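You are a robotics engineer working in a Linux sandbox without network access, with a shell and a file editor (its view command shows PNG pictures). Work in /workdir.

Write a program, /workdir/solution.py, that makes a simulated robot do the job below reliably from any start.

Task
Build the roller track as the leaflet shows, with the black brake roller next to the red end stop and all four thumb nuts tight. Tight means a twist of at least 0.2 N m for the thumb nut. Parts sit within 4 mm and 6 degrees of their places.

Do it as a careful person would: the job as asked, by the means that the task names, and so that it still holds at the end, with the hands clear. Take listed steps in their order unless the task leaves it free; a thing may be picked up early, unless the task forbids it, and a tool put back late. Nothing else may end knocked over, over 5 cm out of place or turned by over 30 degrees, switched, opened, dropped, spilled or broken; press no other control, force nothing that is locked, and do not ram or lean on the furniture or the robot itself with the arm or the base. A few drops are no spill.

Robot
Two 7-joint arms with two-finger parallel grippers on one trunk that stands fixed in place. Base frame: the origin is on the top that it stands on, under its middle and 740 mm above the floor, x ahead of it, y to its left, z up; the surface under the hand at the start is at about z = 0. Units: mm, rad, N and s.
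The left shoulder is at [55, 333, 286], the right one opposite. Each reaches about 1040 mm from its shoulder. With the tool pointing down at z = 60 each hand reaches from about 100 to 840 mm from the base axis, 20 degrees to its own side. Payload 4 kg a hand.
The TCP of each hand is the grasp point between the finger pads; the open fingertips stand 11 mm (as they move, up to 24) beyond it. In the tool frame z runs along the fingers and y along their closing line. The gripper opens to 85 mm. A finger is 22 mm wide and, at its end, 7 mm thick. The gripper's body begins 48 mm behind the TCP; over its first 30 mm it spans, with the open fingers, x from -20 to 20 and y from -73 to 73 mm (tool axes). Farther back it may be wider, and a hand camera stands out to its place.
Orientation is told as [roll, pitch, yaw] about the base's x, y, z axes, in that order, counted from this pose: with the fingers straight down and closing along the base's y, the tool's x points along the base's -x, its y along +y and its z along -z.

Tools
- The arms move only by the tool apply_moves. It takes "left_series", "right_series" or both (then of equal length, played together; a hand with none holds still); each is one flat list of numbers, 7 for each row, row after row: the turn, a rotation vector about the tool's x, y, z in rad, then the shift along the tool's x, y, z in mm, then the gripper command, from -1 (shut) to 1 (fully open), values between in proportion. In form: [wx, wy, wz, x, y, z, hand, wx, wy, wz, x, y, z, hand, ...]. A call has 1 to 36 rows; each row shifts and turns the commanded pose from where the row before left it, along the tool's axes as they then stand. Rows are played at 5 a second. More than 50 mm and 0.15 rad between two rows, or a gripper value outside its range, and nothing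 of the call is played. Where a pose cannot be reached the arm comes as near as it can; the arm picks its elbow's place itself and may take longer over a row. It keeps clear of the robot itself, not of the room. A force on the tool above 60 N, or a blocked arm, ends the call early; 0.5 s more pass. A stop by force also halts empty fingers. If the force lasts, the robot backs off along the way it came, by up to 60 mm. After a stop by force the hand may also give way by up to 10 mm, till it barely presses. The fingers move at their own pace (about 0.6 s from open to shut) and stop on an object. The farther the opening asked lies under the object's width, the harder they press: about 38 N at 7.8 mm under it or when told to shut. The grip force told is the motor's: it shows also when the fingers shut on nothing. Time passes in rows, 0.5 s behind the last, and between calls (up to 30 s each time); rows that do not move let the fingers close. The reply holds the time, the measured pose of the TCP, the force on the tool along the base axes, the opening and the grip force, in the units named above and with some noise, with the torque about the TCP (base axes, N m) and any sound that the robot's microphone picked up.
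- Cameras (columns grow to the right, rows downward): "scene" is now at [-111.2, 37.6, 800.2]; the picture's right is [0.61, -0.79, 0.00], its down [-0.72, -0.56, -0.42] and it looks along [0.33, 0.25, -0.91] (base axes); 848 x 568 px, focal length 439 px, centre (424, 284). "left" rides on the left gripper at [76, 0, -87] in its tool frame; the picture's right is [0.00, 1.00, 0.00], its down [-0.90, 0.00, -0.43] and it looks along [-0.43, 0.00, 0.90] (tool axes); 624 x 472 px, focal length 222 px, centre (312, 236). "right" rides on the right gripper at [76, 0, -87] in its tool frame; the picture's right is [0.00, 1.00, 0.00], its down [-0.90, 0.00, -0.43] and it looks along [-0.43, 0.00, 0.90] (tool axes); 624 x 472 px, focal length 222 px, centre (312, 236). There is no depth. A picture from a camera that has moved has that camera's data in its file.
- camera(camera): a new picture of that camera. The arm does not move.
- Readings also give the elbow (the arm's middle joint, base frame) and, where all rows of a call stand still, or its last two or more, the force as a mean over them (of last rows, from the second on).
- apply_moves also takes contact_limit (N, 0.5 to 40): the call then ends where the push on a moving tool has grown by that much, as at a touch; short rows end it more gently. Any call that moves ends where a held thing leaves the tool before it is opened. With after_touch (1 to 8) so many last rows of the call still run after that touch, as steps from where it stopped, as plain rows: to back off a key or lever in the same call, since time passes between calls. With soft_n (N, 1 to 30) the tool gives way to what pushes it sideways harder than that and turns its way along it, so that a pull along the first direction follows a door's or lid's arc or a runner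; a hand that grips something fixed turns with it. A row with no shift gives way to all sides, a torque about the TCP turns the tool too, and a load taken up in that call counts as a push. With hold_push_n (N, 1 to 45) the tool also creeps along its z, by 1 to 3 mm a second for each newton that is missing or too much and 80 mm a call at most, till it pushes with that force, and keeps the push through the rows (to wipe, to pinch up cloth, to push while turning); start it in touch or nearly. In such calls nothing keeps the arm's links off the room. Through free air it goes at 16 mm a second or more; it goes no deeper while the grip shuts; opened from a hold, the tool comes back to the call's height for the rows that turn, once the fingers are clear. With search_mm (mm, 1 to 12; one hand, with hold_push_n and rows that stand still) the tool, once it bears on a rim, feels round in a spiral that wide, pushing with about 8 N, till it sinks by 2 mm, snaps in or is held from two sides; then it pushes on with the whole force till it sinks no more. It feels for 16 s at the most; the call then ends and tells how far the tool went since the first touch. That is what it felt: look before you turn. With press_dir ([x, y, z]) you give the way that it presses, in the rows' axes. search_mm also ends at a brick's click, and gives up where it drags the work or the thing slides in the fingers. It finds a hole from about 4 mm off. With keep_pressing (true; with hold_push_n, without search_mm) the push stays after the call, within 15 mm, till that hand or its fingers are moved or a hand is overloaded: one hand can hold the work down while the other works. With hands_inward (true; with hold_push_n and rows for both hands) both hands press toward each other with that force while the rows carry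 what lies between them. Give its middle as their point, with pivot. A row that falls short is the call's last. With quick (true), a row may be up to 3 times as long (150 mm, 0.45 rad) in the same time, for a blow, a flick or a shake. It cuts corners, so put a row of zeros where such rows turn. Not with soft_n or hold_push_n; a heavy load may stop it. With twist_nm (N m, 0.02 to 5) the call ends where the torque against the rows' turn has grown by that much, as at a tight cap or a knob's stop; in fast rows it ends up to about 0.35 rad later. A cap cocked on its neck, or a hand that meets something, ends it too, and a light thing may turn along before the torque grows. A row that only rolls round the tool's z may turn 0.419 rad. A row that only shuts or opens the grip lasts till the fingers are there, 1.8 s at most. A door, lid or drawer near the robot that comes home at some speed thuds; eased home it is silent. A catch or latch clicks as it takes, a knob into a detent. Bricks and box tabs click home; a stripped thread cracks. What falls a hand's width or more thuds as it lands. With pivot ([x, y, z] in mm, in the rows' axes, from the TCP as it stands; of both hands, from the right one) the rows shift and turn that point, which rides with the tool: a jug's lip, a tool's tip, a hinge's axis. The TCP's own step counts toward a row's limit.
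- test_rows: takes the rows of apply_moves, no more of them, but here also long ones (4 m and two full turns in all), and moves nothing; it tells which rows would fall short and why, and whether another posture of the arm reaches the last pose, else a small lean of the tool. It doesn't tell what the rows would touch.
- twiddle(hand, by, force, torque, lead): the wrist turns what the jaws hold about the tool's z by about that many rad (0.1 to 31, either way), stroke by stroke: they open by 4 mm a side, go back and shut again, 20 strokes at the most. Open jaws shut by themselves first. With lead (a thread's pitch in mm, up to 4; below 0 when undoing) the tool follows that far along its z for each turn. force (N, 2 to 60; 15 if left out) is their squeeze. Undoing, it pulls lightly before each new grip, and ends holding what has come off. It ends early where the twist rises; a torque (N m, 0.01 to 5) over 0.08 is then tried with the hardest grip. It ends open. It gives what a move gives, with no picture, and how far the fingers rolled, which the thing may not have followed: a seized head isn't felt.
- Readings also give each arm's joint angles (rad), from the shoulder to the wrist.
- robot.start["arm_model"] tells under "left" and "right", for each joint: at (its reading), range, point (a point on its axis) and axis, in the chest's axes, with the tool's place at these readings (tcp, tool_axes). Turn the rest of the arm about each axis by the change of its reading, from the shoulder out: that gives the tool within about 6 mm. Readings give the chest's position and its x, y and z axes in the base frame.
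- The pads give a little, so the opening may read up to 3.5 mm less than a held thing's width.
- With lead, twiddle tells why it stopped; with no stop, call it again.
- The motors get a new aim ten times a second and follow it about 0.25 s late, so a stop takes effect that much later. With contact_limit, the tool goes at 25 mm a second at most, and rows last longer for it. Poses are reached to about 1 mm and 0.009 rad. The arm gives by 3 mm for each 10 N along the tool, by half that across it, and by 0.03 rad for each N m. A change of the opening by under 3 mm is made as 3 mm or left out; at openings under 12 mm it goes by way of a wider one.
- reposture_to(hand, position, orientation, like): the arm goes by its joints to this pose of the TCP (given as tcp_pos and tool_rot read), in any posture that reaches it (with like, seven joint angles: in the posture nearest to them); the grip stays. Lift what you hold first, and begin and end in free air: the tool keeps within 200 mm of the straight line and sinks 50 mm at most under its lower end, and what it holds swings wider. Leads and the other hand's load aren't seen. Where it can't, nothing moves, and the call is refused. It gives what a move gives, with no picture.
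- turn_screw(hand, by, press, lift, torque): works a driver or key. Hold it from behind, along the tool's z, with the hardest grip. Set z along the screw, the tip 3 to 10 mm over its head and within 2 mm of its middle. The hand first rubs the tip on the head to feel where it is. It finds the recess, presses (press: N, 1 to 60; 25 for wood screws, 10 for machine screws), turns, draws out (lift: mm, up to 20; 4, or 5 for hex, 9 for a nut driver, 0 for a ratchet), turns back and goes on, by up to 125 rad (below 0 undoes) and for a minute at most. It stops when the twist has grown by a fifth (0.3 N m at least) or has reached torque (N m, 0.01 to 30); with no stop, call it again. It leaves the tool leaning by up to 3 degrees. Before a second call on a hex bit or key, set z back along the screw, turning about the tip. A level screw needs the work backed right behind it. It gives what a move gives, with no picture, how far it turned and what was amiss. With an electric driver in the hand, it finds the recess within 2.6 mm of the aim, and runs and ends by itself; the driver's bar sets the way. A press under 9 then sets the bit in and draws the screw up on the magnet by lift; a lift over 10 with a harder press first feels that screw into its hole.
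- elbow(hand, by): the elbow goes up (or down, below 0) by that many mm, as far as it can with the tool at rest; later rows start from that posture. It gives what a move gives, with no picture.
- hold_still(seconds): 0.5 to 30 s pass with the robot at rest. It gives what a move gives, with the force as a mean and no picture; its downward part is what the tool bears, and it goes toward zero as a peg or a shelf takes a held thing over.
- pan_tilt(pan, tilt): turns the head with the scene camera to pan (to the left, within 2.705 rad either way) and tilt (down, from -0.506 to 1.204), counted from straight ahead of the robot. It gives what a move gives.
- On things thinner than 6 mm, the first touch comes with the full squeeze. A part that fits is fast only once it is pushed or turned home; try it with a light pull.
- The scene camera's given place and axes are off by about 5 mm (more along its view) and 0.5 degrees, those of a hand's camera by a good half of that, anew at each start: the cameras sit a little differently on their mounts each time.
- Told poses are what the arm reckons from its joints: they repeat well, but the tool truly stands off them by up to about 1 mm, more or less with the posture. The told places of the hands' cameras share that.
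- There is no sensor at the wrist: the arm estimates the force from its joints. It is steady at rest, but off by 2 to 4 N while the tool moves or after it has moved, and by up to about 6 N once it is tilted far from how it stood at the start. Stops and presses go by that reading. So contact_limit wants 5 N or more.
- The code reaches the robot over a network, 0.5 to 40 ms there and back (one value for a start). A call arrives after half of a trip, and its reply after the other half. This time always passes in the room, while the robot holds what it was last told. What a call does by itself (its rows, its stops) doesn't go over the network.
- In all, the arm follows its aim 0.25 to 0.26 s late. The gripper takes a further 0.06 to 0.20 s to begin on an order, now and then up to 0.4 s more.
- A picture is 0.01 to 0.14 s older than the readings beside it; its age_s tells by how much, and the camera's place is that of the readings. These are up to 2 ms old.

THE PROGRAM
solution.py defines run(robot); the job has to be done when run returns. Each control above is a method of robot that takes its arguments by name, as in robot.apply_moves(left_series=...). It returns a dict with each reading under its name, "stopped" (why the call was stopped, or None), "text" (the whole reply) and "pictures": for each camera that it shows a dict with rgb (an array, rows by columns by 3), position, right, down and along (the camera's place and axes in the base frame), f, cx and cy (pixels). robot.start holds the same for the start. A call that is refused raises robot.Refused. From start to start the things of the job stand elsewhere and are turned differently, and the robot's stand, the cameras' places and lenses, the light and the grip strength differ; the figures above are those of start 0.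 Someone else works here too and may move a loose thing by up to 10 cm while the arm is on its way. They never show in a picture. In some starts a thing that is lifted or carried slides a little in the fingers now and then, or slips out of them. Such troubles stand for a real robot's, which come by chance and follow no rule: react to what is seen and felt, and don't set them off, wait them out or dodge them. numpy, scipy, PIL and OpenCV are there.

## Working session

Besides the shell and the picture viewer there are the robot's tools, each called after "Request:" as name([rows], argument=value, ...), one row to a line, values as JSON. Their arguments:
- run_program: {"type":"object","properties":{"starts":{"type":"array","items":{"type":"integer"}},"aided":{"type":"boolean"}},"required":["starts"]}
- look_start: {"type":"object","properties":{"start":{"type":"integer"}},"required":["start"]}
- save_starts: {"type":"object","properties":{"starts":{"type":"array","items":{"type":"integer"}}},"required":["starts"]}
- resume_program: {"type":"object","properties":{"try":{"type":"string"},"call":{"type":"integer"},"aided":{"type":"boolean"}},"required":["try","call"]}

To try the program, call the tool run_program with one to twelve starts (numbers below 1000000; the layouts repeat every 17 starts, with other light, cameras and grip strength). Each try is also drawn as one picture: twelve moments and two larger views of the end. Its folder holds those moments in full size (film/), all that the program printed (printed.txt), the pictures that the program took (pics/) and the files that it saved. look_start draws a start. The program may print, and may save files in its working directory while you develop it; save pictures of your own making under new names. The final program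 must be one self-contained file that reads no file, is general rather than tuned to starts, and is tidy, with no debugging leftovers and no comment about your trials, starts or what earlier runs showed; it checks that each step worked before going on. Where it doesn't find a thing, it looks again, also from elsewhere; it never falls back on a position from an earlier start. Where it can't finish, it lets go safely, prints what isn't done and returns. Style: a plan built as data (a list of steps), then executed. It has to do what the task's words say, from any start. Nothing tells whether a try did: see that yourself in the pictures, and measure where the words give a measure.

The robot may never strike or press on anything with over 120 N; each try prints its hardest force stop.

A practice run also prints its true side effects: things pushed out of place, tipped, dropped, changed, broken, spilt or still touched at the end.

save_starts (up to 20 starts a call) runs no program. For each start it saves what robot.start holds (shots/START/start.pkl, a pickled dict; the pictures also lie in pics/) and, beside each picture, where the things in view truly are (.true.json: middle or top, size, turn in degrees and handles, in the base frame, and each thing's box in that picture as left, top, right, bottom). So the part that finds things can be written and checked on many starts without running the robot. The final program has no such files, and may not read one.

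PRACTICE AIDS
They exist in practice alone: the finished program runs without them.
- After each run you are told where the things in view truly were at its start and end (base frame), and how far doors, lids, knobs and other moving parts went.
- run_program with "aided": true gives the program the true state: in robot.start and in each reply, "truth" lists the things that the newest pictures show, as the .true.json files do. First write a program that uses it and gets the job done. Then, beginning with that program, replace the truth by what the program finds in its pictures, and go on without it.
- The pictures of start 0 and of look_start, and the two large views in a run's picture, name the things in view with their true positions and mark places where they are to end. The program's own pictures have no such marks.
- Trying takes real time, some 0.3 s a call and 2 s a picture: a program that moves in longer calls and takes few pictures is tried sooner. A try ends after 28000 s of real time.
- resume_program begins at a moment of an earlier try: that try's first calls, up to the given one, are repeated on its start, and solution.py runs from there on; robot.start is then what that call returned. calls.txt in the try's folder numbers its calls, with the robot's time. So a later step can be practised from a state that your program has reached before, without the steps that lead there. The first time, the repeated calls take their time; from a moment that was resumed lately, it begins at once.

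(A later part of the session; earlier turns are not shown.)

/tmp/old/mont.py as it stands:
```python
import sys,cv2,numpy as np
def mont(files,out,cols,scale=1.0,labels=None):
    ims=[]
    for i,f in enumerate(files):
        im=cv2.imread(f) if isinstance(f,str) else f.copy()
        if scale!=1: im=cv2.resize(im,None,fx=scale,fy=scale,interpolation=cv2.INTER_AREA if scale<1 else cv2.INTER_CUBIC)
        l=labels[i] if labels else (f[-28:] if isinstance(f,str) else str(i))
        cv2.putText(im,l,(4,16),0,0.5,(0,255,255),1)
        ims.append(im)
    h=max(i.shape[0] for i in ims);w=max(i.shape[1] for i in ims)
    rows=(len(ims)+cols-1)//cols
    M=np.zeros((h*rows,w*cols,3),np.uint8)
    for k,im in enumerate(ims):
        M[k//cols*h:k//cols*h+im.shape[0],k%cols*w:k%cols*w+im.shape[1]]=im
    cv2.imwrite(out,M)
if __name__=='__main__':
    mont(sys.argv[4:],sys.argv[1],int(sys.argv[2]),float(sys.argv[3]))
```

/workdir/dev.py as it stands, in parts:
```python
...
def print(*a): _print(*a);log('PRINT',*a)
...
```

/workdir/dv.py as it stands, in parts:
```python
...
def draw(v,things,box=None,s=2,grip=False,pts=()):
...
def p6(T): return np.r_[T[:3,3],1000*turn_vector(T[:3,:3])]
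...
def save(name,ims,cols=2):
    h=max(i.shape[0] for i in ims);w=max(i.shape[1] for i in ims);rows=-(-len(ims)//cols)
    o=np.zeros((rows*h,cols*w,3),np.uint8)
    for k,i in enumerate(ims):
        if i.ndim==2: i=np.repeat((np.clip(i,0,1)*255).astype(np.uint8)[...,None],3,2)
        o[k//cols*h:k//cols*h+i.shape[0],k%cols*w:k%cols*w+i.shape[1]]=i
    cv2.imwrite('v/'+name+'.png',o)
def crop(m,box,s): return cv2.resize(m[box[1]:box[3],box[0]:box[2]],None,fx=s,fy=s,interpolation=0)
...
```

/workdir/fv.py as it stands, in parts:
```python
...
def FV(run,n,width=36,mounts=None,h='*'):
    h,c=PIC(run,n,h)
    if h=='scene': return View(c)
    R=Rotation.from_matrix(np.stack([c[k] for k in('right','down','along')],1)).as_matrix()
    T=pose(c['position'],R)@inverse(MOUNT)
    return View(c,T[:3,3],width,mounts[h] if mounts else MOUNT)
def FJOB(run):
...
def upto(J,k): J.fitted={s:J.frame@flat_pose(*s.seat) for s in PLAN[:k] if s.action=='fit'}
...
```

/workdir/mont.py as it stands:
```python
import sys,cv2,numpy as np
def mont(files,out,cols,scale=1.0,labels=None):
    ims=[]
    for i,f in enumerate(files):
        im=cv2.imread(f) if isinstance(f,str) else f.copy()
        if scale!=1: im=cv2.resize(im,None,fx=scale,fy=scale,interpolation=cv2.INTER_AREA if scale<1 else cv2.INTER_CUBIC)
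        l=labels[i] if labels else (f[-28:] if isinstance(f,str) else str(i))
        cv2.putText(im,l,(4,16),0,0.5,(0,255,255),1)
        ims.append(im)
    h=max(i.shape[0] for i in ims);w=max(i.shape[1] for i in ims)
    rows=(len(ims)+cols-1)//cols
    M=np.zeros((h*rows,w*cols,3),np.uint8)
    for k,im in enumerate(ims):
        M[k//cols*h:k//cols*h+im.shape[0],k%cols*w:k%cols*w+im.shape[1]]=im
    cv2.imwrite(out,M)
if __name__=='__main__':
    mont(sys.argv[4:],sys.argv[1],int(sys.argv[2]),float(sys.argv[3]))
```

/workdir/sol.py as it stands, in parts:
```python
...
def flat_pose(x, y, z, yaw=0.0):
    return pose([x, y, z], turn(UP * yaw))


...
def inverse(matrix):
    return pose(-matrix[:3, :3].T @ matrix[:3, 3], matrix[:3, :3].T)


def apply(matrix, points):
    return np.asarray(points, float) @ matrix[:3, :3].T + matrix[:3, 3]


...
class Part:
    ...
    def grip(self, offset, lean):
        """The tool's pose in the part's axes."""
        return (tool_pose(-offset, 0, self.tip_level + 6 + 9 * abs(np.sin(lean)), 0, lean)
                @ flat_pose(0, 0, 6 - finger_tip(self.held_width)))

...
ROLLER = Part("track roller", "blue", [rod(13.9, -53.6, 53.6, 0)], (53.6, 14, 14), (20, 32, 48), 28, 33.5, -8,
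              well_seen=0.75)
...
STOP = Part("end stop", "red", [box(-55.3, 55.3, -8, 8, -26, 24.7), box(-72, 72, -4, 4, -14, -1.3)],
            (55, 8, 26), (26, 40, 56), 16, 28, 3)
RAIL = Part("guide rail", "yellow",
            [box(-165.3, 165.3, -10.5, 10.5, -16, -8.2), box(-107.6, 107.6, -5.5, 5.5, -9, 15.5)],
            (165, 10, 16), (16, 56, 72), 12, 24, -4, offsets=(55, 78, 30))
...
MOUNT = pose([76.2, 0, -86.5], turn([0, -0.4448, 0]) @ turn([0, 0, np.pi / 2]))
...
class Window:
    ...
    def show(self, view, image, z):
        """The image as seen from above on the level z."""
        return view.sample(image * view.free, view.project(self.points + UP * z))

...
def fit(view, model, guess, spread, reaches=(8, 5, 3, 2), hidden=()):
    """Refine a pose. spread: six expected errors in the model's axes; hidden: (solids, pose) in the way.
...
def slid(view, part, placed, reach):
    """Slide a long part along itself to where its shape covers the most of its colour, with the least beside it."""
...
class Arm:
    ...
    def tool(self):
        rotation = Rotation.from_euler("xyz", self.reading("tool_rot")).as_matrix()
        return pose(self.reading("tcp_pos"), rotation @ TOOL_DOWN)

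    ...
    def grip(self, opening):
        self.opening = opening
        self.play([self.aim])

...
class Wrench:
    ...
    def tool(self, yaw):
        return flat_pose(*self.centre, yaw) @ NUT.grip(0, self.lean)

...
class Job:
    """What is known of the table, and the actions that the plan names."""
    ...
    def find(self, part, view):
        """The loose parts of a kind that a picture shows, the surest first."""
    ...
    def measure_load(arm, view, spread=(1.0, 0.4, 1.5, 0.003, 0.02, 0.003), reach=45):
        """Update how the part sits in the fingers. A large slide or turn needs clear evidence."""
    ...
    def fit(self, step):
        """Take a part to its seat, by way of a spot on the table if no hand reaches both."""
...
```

View /workdir/v/m1.png

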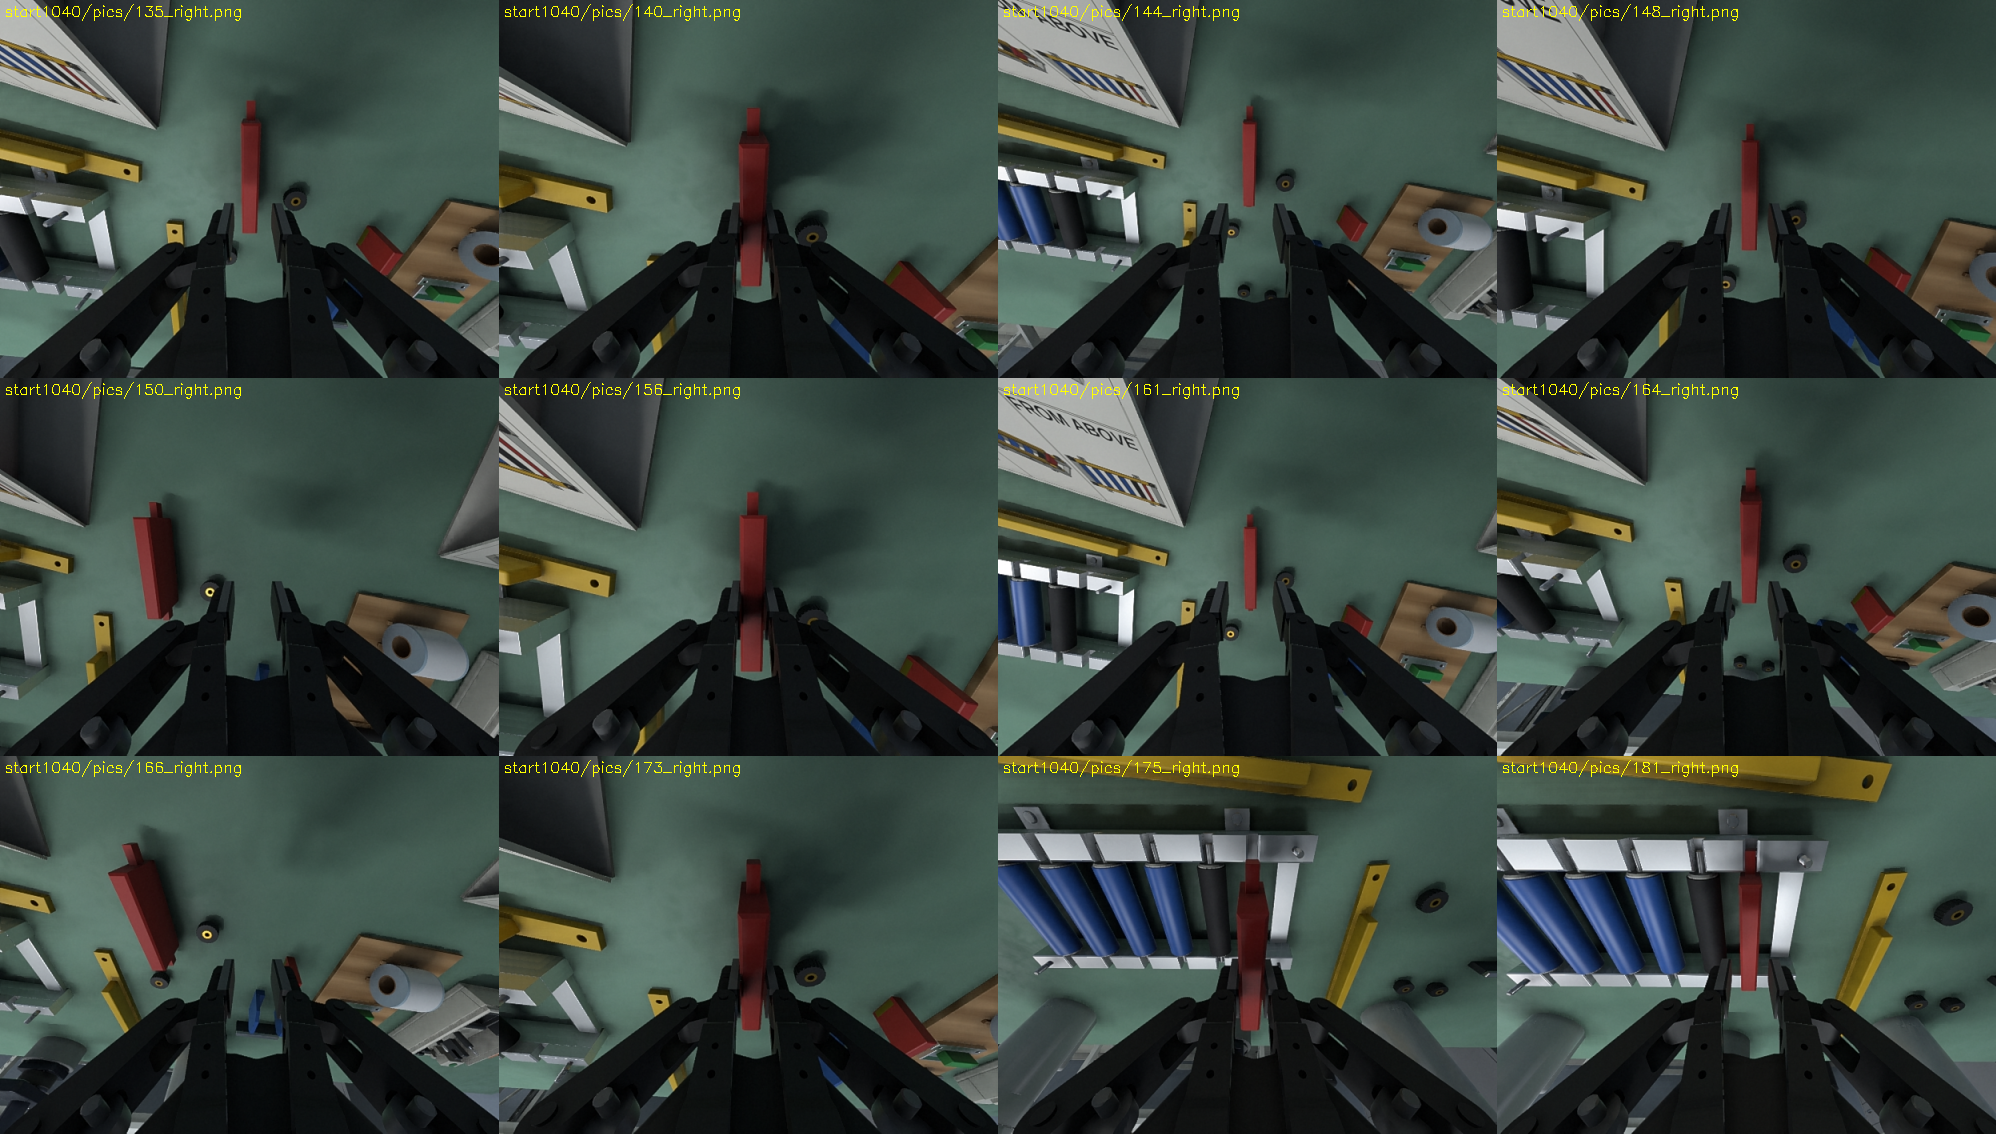

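```bash
cd /workdir && ls runs/067_start1033/pics | grep png | sed 's/.png//' | tr '\n' ' '; P=runs/067_start1033/pics; python3 mont.py v/m1.png 4 0.8 $(ls $P/*.png | awk -F'/' '{n=$NF+0; if(n>145 && n<250) print}' | head -16)
```

```text
000_left 000_right 000_scene 004_right 007_right 009_right 012_right 017_left 019_left 022_left 024_left 028_left 034_left 036_left 045_left 048_left 054_left 056_left 062_left 066_left 074_left 077_left 085_left 089_left 096_left 098_left 105_left 109_left 116_left 118_left 125_left 126_scene 131_right 137_right 139_right 146_right 154_right 164_right 166_right 176_right 187_right 200_right 206_right 213_right 216_right 218_right 225_right 227_right 235_right 237_right 239_scene 242_right 244_right 250_right 253_right 261_right 263_right 267_right 274_right 277_right 282_right 284_right 335_right 339_left 345_left 348_left 354_left 356_left 407_left 411_left 416_left 418_left 425_left 427_left 505_left 508_left 511_left 516_left 518_left 524_left 526_left 604_left 606_left 
```

View /workdir/v/m1.png

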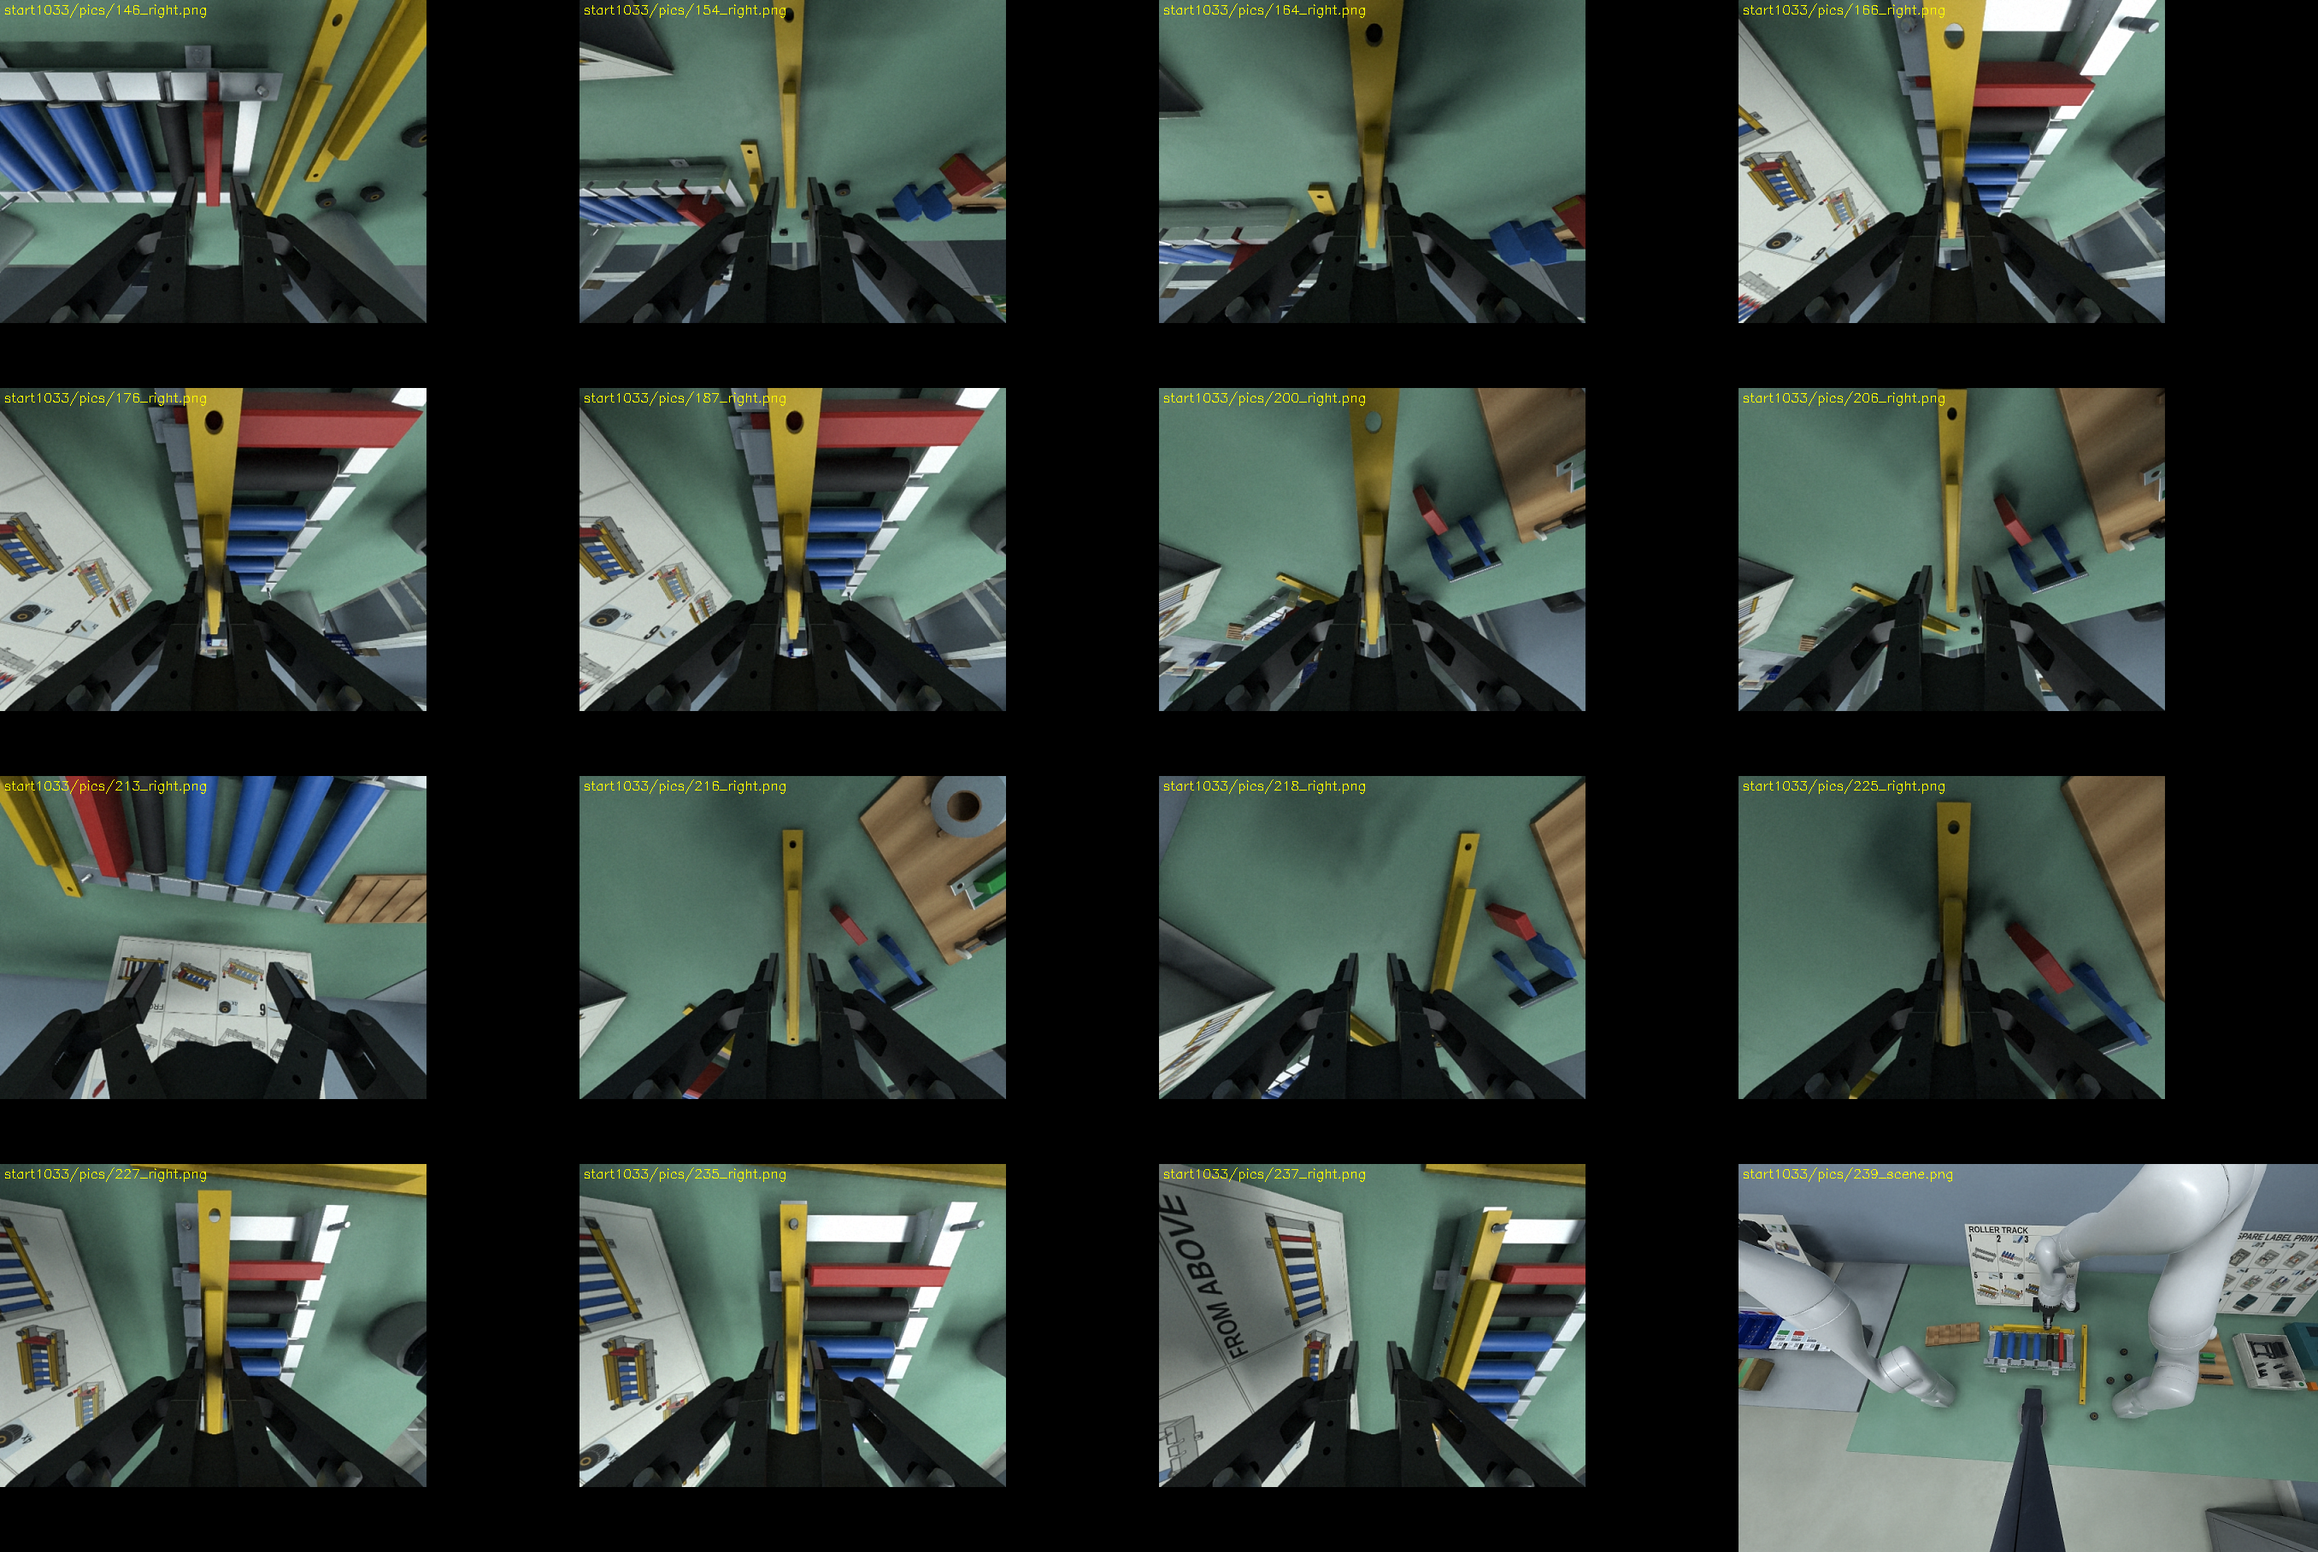

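```bash
cd /workdir && cat > t33.py <<'EOF'
from fv import *
import types
run='runs/067_start1033';J=FJOB(run);upto(J,8)
v=FV(run,154,24,J.mounts);ps=J.find(RAIL,v);print('154',show(ps),p6(v.tool))
lying=ps[0].pose;v=FV(run,164,12,J.mounts);print(p6(v.tool))
if (inverse(lying)@v.tool)[0,3]>0: lying=lying@flat_pose(0,0,0,np.pi)
print('grip',p6(inverse(lying)@v.tool))
arm=types.SimpleNamespace(load=(RAIL,inverse(v.tool)@lying));h0=arm.load[1];ims=[]
for n in(164,166,176,187,200):
    v=FV(run,n,12,J.mounts);ex=v.tool@arm.load[1]
    spread=[1.5,0.4,0.3,0.002,0.004,0.003] if n==164 else (1.0,0.4,1.5,0.003,0.02,0.003)
    a,s=fit(v,RAIL.model,ex,spread,(5,3,2,2));g=slid(v,RAIL,ex,110 if n==164 else 45);b,o=fit(v,RAIL.model,g,[4,0.4,3,0.003,0.05,0.003],(10,6,3,2))
    Job.measure_load(arm,v,spread,110 if n==164 else 45)
    print(n,f'{s:.2f}',p6(inverse(ex)@a),'slid',p6(inverse(ex)@g)[0],f'{o:.2f}',p6(inverse(ex)@b),'total',p6(inverse(h0)@arm.load[1]))
    ims.append(draw(v,[(RAIL.solids,v.tool@arm.load[1])],(212,0,412,400),2))
    if n==166: ims.append(crop(v.yellow*v.free,(212,0,412,400),2))
save('m1',ims,6)
EOF
python3 t33.py
```

```text
154 0.94 [ 351. -252.   16.] 178 [  412.4   -257.18   107.11 -3071.93    54.22   632.14]
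[  413.04  -254.28    39.02 -3073.61    52.63   631.07]
grip [ -61.79    0.44   22.66   -3.09 2736.51    5.47]
164 0.90 [ 0.44  0.38  0.28  0.02  2.61 -1.25] slid 0.9999999999998863 0.89 [ 1.12  0.35  0.74 -0.06  1.73 -1.52] total [ 0.44  0.38  0.28  0.02  2.61 -1.25]
166 0.72 [-0.04 -0.22 -1.64 -0.47 53.19 -2.36] slid -33.00000000000002 0.89 [-33.4    0.21  -2.55  -0.17  80.21   1.14] total [-32.97   0.63  -2.18  -0.1   82.83  -0.1 ]
176 0.84 [ -0.02   0.25   0.23  -0.07 -52.73   6.74] slid 0.0 0.87 [ -0.26   0.19   1.33  -0.03 -64.72   6.19] total [-32.97   0.88  -1.95   0.11  30.09   6.64]
187 0.79 [  0.01   0.35  -0.93   0.16 -19.35   0.26] slid 15.00000000000001 0.84 [ 14.74  -0.1    2.79   0.1  -52.3   -3.94] total [-18.16   0.88   0.39   0.32 -22.21   2.69]
200 0.84 [  0.    -0.18   0.72  -0.08 -39.7    0.8 ] slid 0.0 0.87 [ -0.05  -0.15   1.32  -0.14 -45.16   1.  ] total [-18.17   0.7    1.11   0.28 -61.91   3.48]
```

View /workdir/v/m1.png

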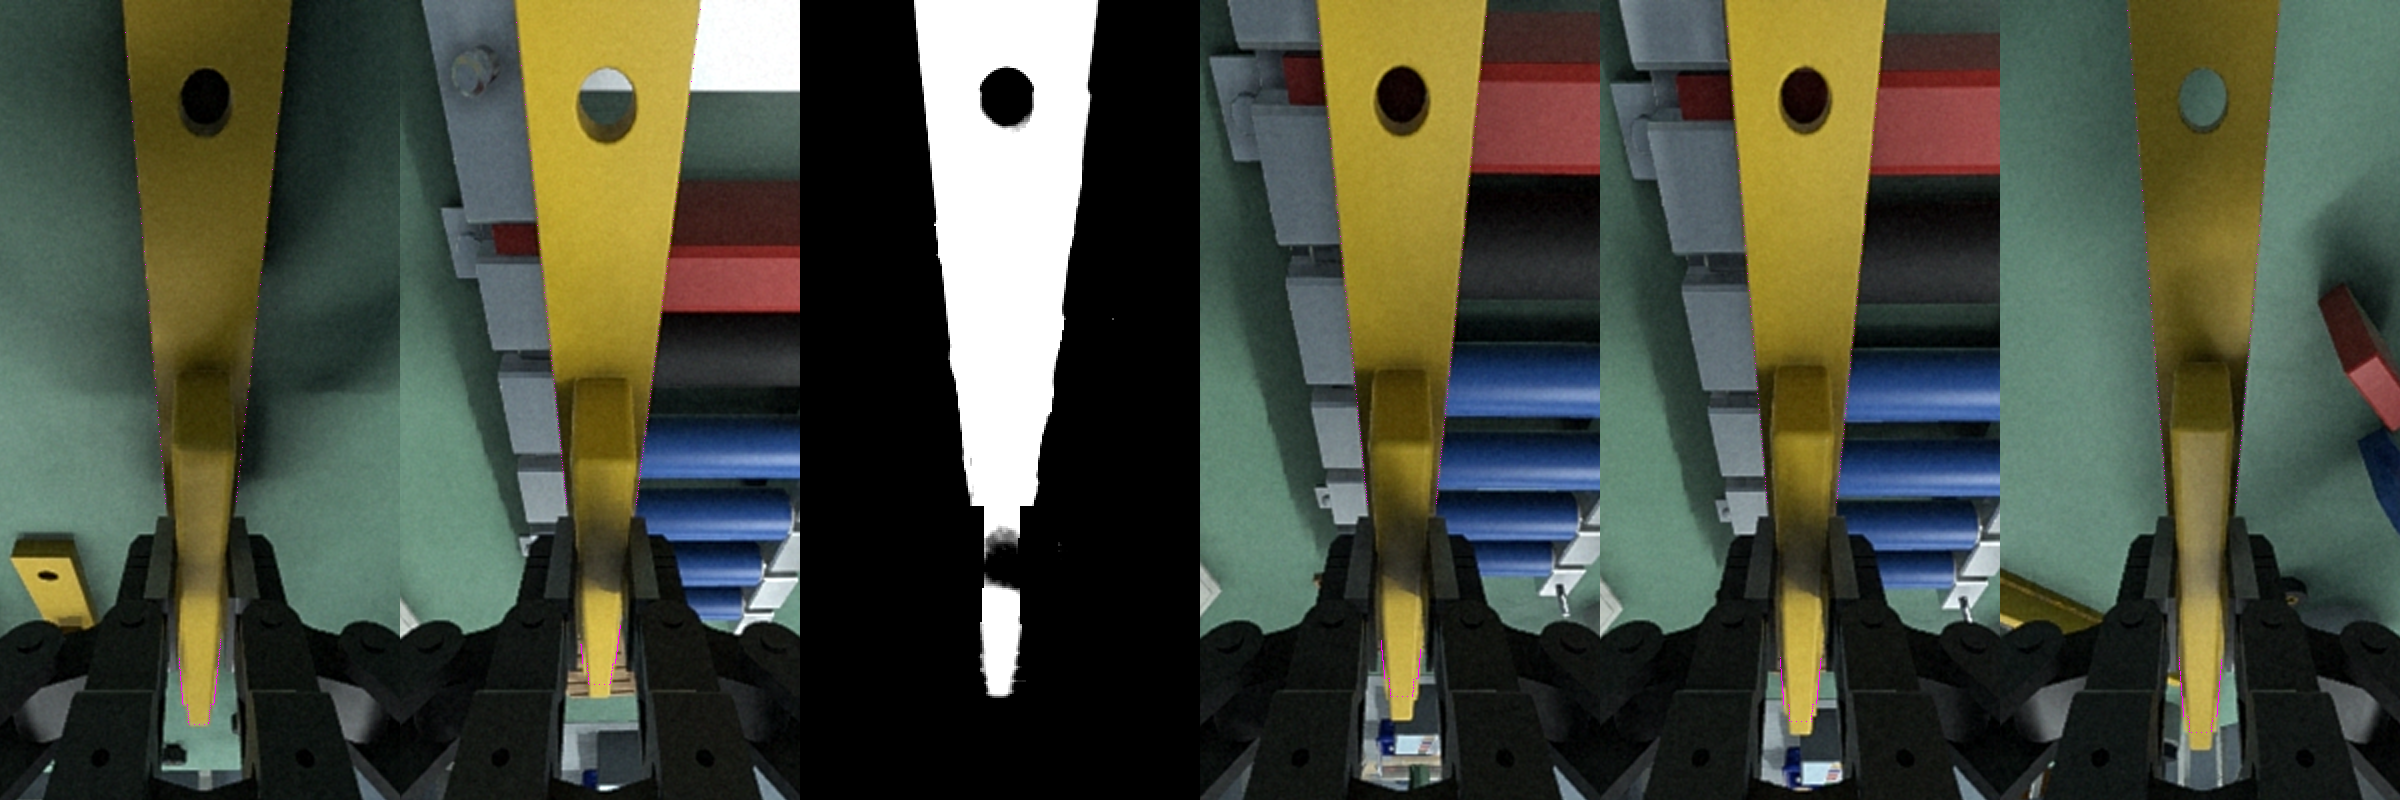

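```bash
cd /workdir && python3 - <<'EOF'
from dv import *
for part,offs in((RAIL,(30,55,78,90)),(STOP,(0,)),(ROLLER,(0,))):
  for off in offs:
    o=[]
    for lean in(-.4,-.2,0,.2,.4):
        p=apply(inverse(part.grip(off,lean)@MOUNT),[-part.half[0],0,-8 if part is RAIL else part.half[2]]);o.append(236+222*p[1]/p[2])
    print(part.name,off,np.round(o))
import glob,json
print(sorted({round(json.load(open(f))['f']) for f in glob.glob('runs/06*/pics/000_left.json')}))
EOF
grep -h "choose" runs/06[024]_*/log.txt | grep -E "off -?(30|55|78|[0-9]{2})" | awk '{for(i=1;i<=NF;i++) if($i=="lean") print $(i+1),$(i+3)}' | sort | uniq -c; V=1 python3 mock.py 2>&1 | grep -oE "^[0-9]+ |gu[LR][^ ]*" | tr '\n' ' '
```

```text
guide rail 30 [-239. -127.  -54.    6.   52.]
guide rail 55 [-7. 12. 37. 66. 94.]
guide rail 78 [ 99.  97. 103. 116. 133.]
guide rail 90 [136. 131. 133. 140. 152.]
end stop 0 [228. 206. 189. 178. 175.]
track roller 0 [229. 208. 192. 181. 178.]
[222]
      4 -0.0 -30
     83 -0.0 -55
      7 -0.2 -59
      2 -0.2 -82
      7 -0.4 -62
      1 -0.4 -85
      1 -0.7 -12
      2 0.4 -48
      2 0.7 12
0  guL guL-0.4(2.1) 1  guR guR 2  guL guL-0.2 3  guR guR-0.2 4  guL guL-0.2 5  guL guL-0.2(2.7) 6  guL guL 7  guL guL 8  guL guL-0.4 9  guL guL 10  guL guL 11  guL guL 12  guL guL 13  guR guR-0.2 14  guR guR-0.4(2.1) 15  guR guR-0.2 16  guR guR 
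```

```bash
cd /workdir && cp solution.py solution_final3.py && rm -rf src_final3 && cp -r src src_final3 && ls src && wc -l solution.py && cat src/15_shapes.py
```

```text
10_base.py
15_shapes.py
20_view.py
30_search.py
40_fit.py
45_room.py
50_arm.py
60_job.py
1932 solution.py
# ---------------------------------------------------------------- the kit (mm)

def box(x0, x1, y0, y1, z0, z1):
    return np.array([[x, y, z] for x in (x0, x1) for y in (y0, y1) for z in (z0, z1)], float)


def rod(radius, start, end, axis):
    """Corners of a cylinder along the x (0) or z (2) axis."""
    angles = np.linspace(0, 2 * np.pi, 32, endpoint=False)
    rim = radius * np.stack([np.cos(angles), np.sin(angles)], 1)
    return np.vstack([np.insert(rim, axis, at, 1) for at in (start, end)])


def grid(xs, ys, zs):
    return np.array([[x, y, z] for x in xs for y in ys for z in zs], float)


# The frame's x runs toward the end stop; its origin is on the table.
BAR_Y, BAR_TOP, BAR_END = 69.0, 40.0, 169.5
SLOTS = (-125.0, -75.0, -25.0, 25.0, 75.0, 115.0)
STUD_X, STUD_Y, STUD_TOP = 152.0, 68.0, 62.0
STUDS = [(x, y) for x in (-STUD_X, STUD_X) for y in (-STUD_Y, STUD_Y)]
TEETH = list(zip([-BAR_END] + [x + 5.2 for x in SLOTS], [x - 5.2 for x in SLOTS] + [BAR_END]))
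FRAME_TOPS = [box(x0, x1, y - 10, y + 10, BAR_TOP, BAR_TOP)[::2]
              for x0, x1 in TEETH for y in (-BAR_Y, BAR_Y)]
FRAME_BLOCKS = [*[box(-BAR_END, BAR_END, y - 10, y + 10, 0, BAR_TOP) for y in (-BAR_Y, BAR_Y)],
                *[box(x - 12, x + 12, -BAR_Y, BAR_Y, 0, 8) for x in (-155, 155)],
                *[box(x - 12, x + 12, y - 9, y + 9, 0, 6) for x in (-98, 98) for y in (-88, 88)],
                *[box(x - 8, x + 8, y - 8, y + 8, 0, STUD_TOP) for x, y in STUDS]]


def frame_model(_):
    return [("metal", FRAME_TOPS, [])]


def stud_model(_):
    shank = np.vstack([rod(2.8, 50, STUD_TOP - 3, 2), rod(1.4, STUD_TOP, STUD_TOP, 2)])
    return [("neutral", [shank], [rod(4, 48, 48, 2)])]


@dataclass(frozen=True, eq=False)
class Part:
    """A kind of part in one way of lying. Its origin is its middle, its x runs along it and its z is up."""
    name: str
    colour: str
    solids: list         # what shows of it in that colour
    half: tuple          # half length, width and height of its body
    levels: tuple        # heights of its middle where it may lie: first on the table, then on the frame
    held_width: float
    opening: float       # of the fingers on their way to it
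    tip_level: float     # of the fingertips when they hold it
    offsets: tuple = (0,)    # of the grip along it, toward the hand's camera; the first is the best
    leans: tuple = (0.0, -0.2, 0.2, -0.4, 0.4)
    symmetry: int = 2        # equal positions in a full turn
    well_seen: float = 0.5   # least share of its outline that shows when it is rightly measured in the fingers
    upright: "Part" = None   # if it has fallen over: the kind that it is
    tipped: float = 0.0      # rad by which a nut has fallen over, about its y

    def model(self, eye):
        """(colour, solids, solids that hide them) for a camera at eye, in the part's axes."""
        if self is NUT:
            return [(self.colour, self.solids, [rod(13.4, -8, -4, 2)]), ("core", [rod(5.55, 8, 8, 2)], [])]
        if self.tipped and apply(pitched(-self.tipped), eye)[2] > 0.4 * np.linalg.norm(eye):
            return [(self.colour, self.solids, []), ("brass", [apply(pitched(self.tipped), rod(5.55, 5, 5, 2))], [])]
        if self in ROLLERS and abs(eye[0]) > self.half[0] + 2:
            end = np.copysign(53, eye[0])    # of the collar at this end, only the upper edge stands out
            return [(self.colour, self.solids, [rod(14, end, end, 0)]),
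                    ("not_" + self.colour, [rod(12.8, end, end, 0)], [box(end, end, -16, 16, -16, -3)])]
        return [(self.colour, self.solids, [])]

    @cached_property
    def body(self):
        _, width, height = self.half
        return self.solids + [rod(width, -height, height, 2)] * (self is NUT)

    @cached_property
    def spheres(self):
        """Rows of x, y, z and radius that cover it."""
        length = 0 if NUT in (self, self.upright) else max(self.half[0] - 8, 62)
        return np.array([[x, 0, 0, max(self.half[1:])] for x in np.linspace(-length, length, int(length / 12) + 2)])

    @cached_property
    def turns(self):
        return np.array([flat_pose(0, 0, 0, 2 * np.pi * k / self.symmetry) for k in range(self.symmetry)])

    def grip(self, offset, lean):
        """The tool's pose in the part's axes."""
        return (tool_pose(-offset, 0, self.tip_level + 6 + 9 * abs(np.sin(lean)), 0, lean)
                @ flat_pose(0, 0, 6 - finger_tip(self.held_width)))

    @cached_property
    def grips(self):
        """All grips that differ, each with its cost."""
        return [(flat_pose(0, 0, 0, yaw) @ self.grip(offset, lean), 0.5 * rank + 2.5 * abs(lean))
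                for rank, offset in enumerate(self.offsets) for lean in self.leans
                for yaw in ((0, np.pi) if self.symmetry == 1 else (0,))]


def on_its_side(part, offset):
    """A long part that has fallen over; the fingers take it by its top and its foot."""
    length, width, height = part.half
    return Part(part.name, part.colour, [apply(ON_SIDE, solid) for solid in part.solids], (length, height, width),
                (width, BAR_TOP + width), 2 * height - 0.5, 2 * height + 14, 2 - width, (offset,),
                symmetry=1, upright=part)


def tipped_nut(angle, level):
    """A nut that has fallen over; its origin is the middle of its knurled wheel, at that level."""
    solids = [apply(pitched(angle), solid) for solid in (rod(13.3, -5, 5, 2), rod(7.5, -11, -5, 2))]
    return replace(NUT, colour="dark", solids=solids, half=(13, 13, level), levels=(level, 40 + level, 15), opening=40,
                   tip_level=max(1.5 - level, -9), leans=(-0.3, -0.45, 0.7), upright=NUT, tipped=angle)


ON_SIDE = nudge([0, 0, 0, np.pi / 2, 0, 0])
ROLLER = Part("track roller", "blue", [rod(13.9, -53.6, 53.6, 0)], (53.6, 14, 14), (20, 32, 48), 28, 33.5, -8,
              well_seen=0.75)
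BRAKE = replace(ROLLER, name="brake roller", colour="black")
ROLLERS = (ROLLER, BRAKE)
STOP = Part("end stop", "red", [box(-55.3, 55.3, -8, 8, -26, 24.7), box(-72, 72, -4, 4, -14, -1.3)],
            (55, 8, 26), (26, 40, 56), 16, 28, 3)
RAIL = Part("guide rail", "yellow",
            [box(-165.3, 165.3, -10.5, 10.5, -16, -8.2), box(-107.6, 107.6, -5.5, 5.5, -9, 15.5)],
            (165, 10, 16), (16, 56, 72), 12, 24, -4, offsets=(55, 78, 30))
NUT = Part("thumb nut", "nut", [rod(13.4, 8, 8, 2)], (13, 13, 8), (8, 48, 62, 16), 26, 36, -4,
           symmetry=16, well_seen=0.35)
UPSIDE_DOWN = tipped_nut(np.pi, 5)
ON_ITS_RIM = replace(tipped_nut(np.pi / 2, 13.3), symmetry=1)
FALLEN = [on_its_side(STOP, 30), on_its_side(RAIL, 55), UPSIDE_DOWN, ON_ITS_RIM]

# The hand camera in the tool's axes, as it is meant to be mounted.
MOUNT = pose([76.2, 0, -86.5], turn([0, -0.4448, 0]) @ turn([0, 0, np.pi / 2]))
UPPER_ARM, FOREARM, WRIST = 420.8, 314.3, 309.5    # from the shoulder to the elbow, to the wrist, to the TCP
# Rows of x, y, z and radius that cover the gripper's body, its camera and the wrist.
BODY = np.array([[0, 0, -z, 47] for z in range(100, 320, 40)] + [[80, 0, -97, 28], [48, 0, -112, 30]]
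                + [[0, -46, -76, 23], [0, 46, -76, 23], [45, -18, -165, 34], [45, 18, -165, 34]], float)


def finger_tip(width):
    """How far the fingertips stand beyond the TCP."""
    return np.sqrt(57.5 ** 2 - (width / 2 - 5.7) ** 2) - 33


def gripper_solids(width):
    half, tip = width / 2, finger_tip(width)
    solids = [box(-38, 38, -22, 22, -80, -66), box(-30, 30, -38, 38, -80, -64)]
    for side in (-1, 1):
        def link(x, y0, y1, z0, z1):
            return box(-x, x, side * y0, side * y1, z0, z1)
        solids += [link(11.5, half - 0.5, half + 8, tip - 38, tip + 0.5),
                   np.vstack([link(14, half, half + 12, tip - 34, tip - 30),
                              link(14, half, half + 32, tip - 57, tip - 46)]),
                   np.vstack([link(20, half, half + 14, tip - 46, tip - 39), link(20, 6, 22, -78, -76)]),
                   np.vstack([link(14, half + 10, half + 32, tip - 57, tip - 46), link(14, 25, 69, -88, -66)])]
    return solids


def finger_points(width):
    """Points on the underside of the fingers and their links."""
    half, tip = width / 2, finger_tip(width)
    rows = ((11, 0, 0), (11, 7, 0), (6, 15, 6), (11, 7, 16), (14, 12, 30), (14, 22, 38), (14, 32, 46))
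    return np.vstack([grid((-x, 0, x), (-half - y, half + y), [tip - z]) for x, y, z in rows])


def hand_spheres(width):
    """Spheres that cover the whole hand."""
    half, tip = width / 2, finger_tip(width)
    rows = ((4, 9, 12), (4, 28, 12), (15, 51, 19))
    return np.vstack([BODY, [[0, side * (half + y), tip - z, radius] for y, z, radius in rows for side in (-1, 1)]])
```

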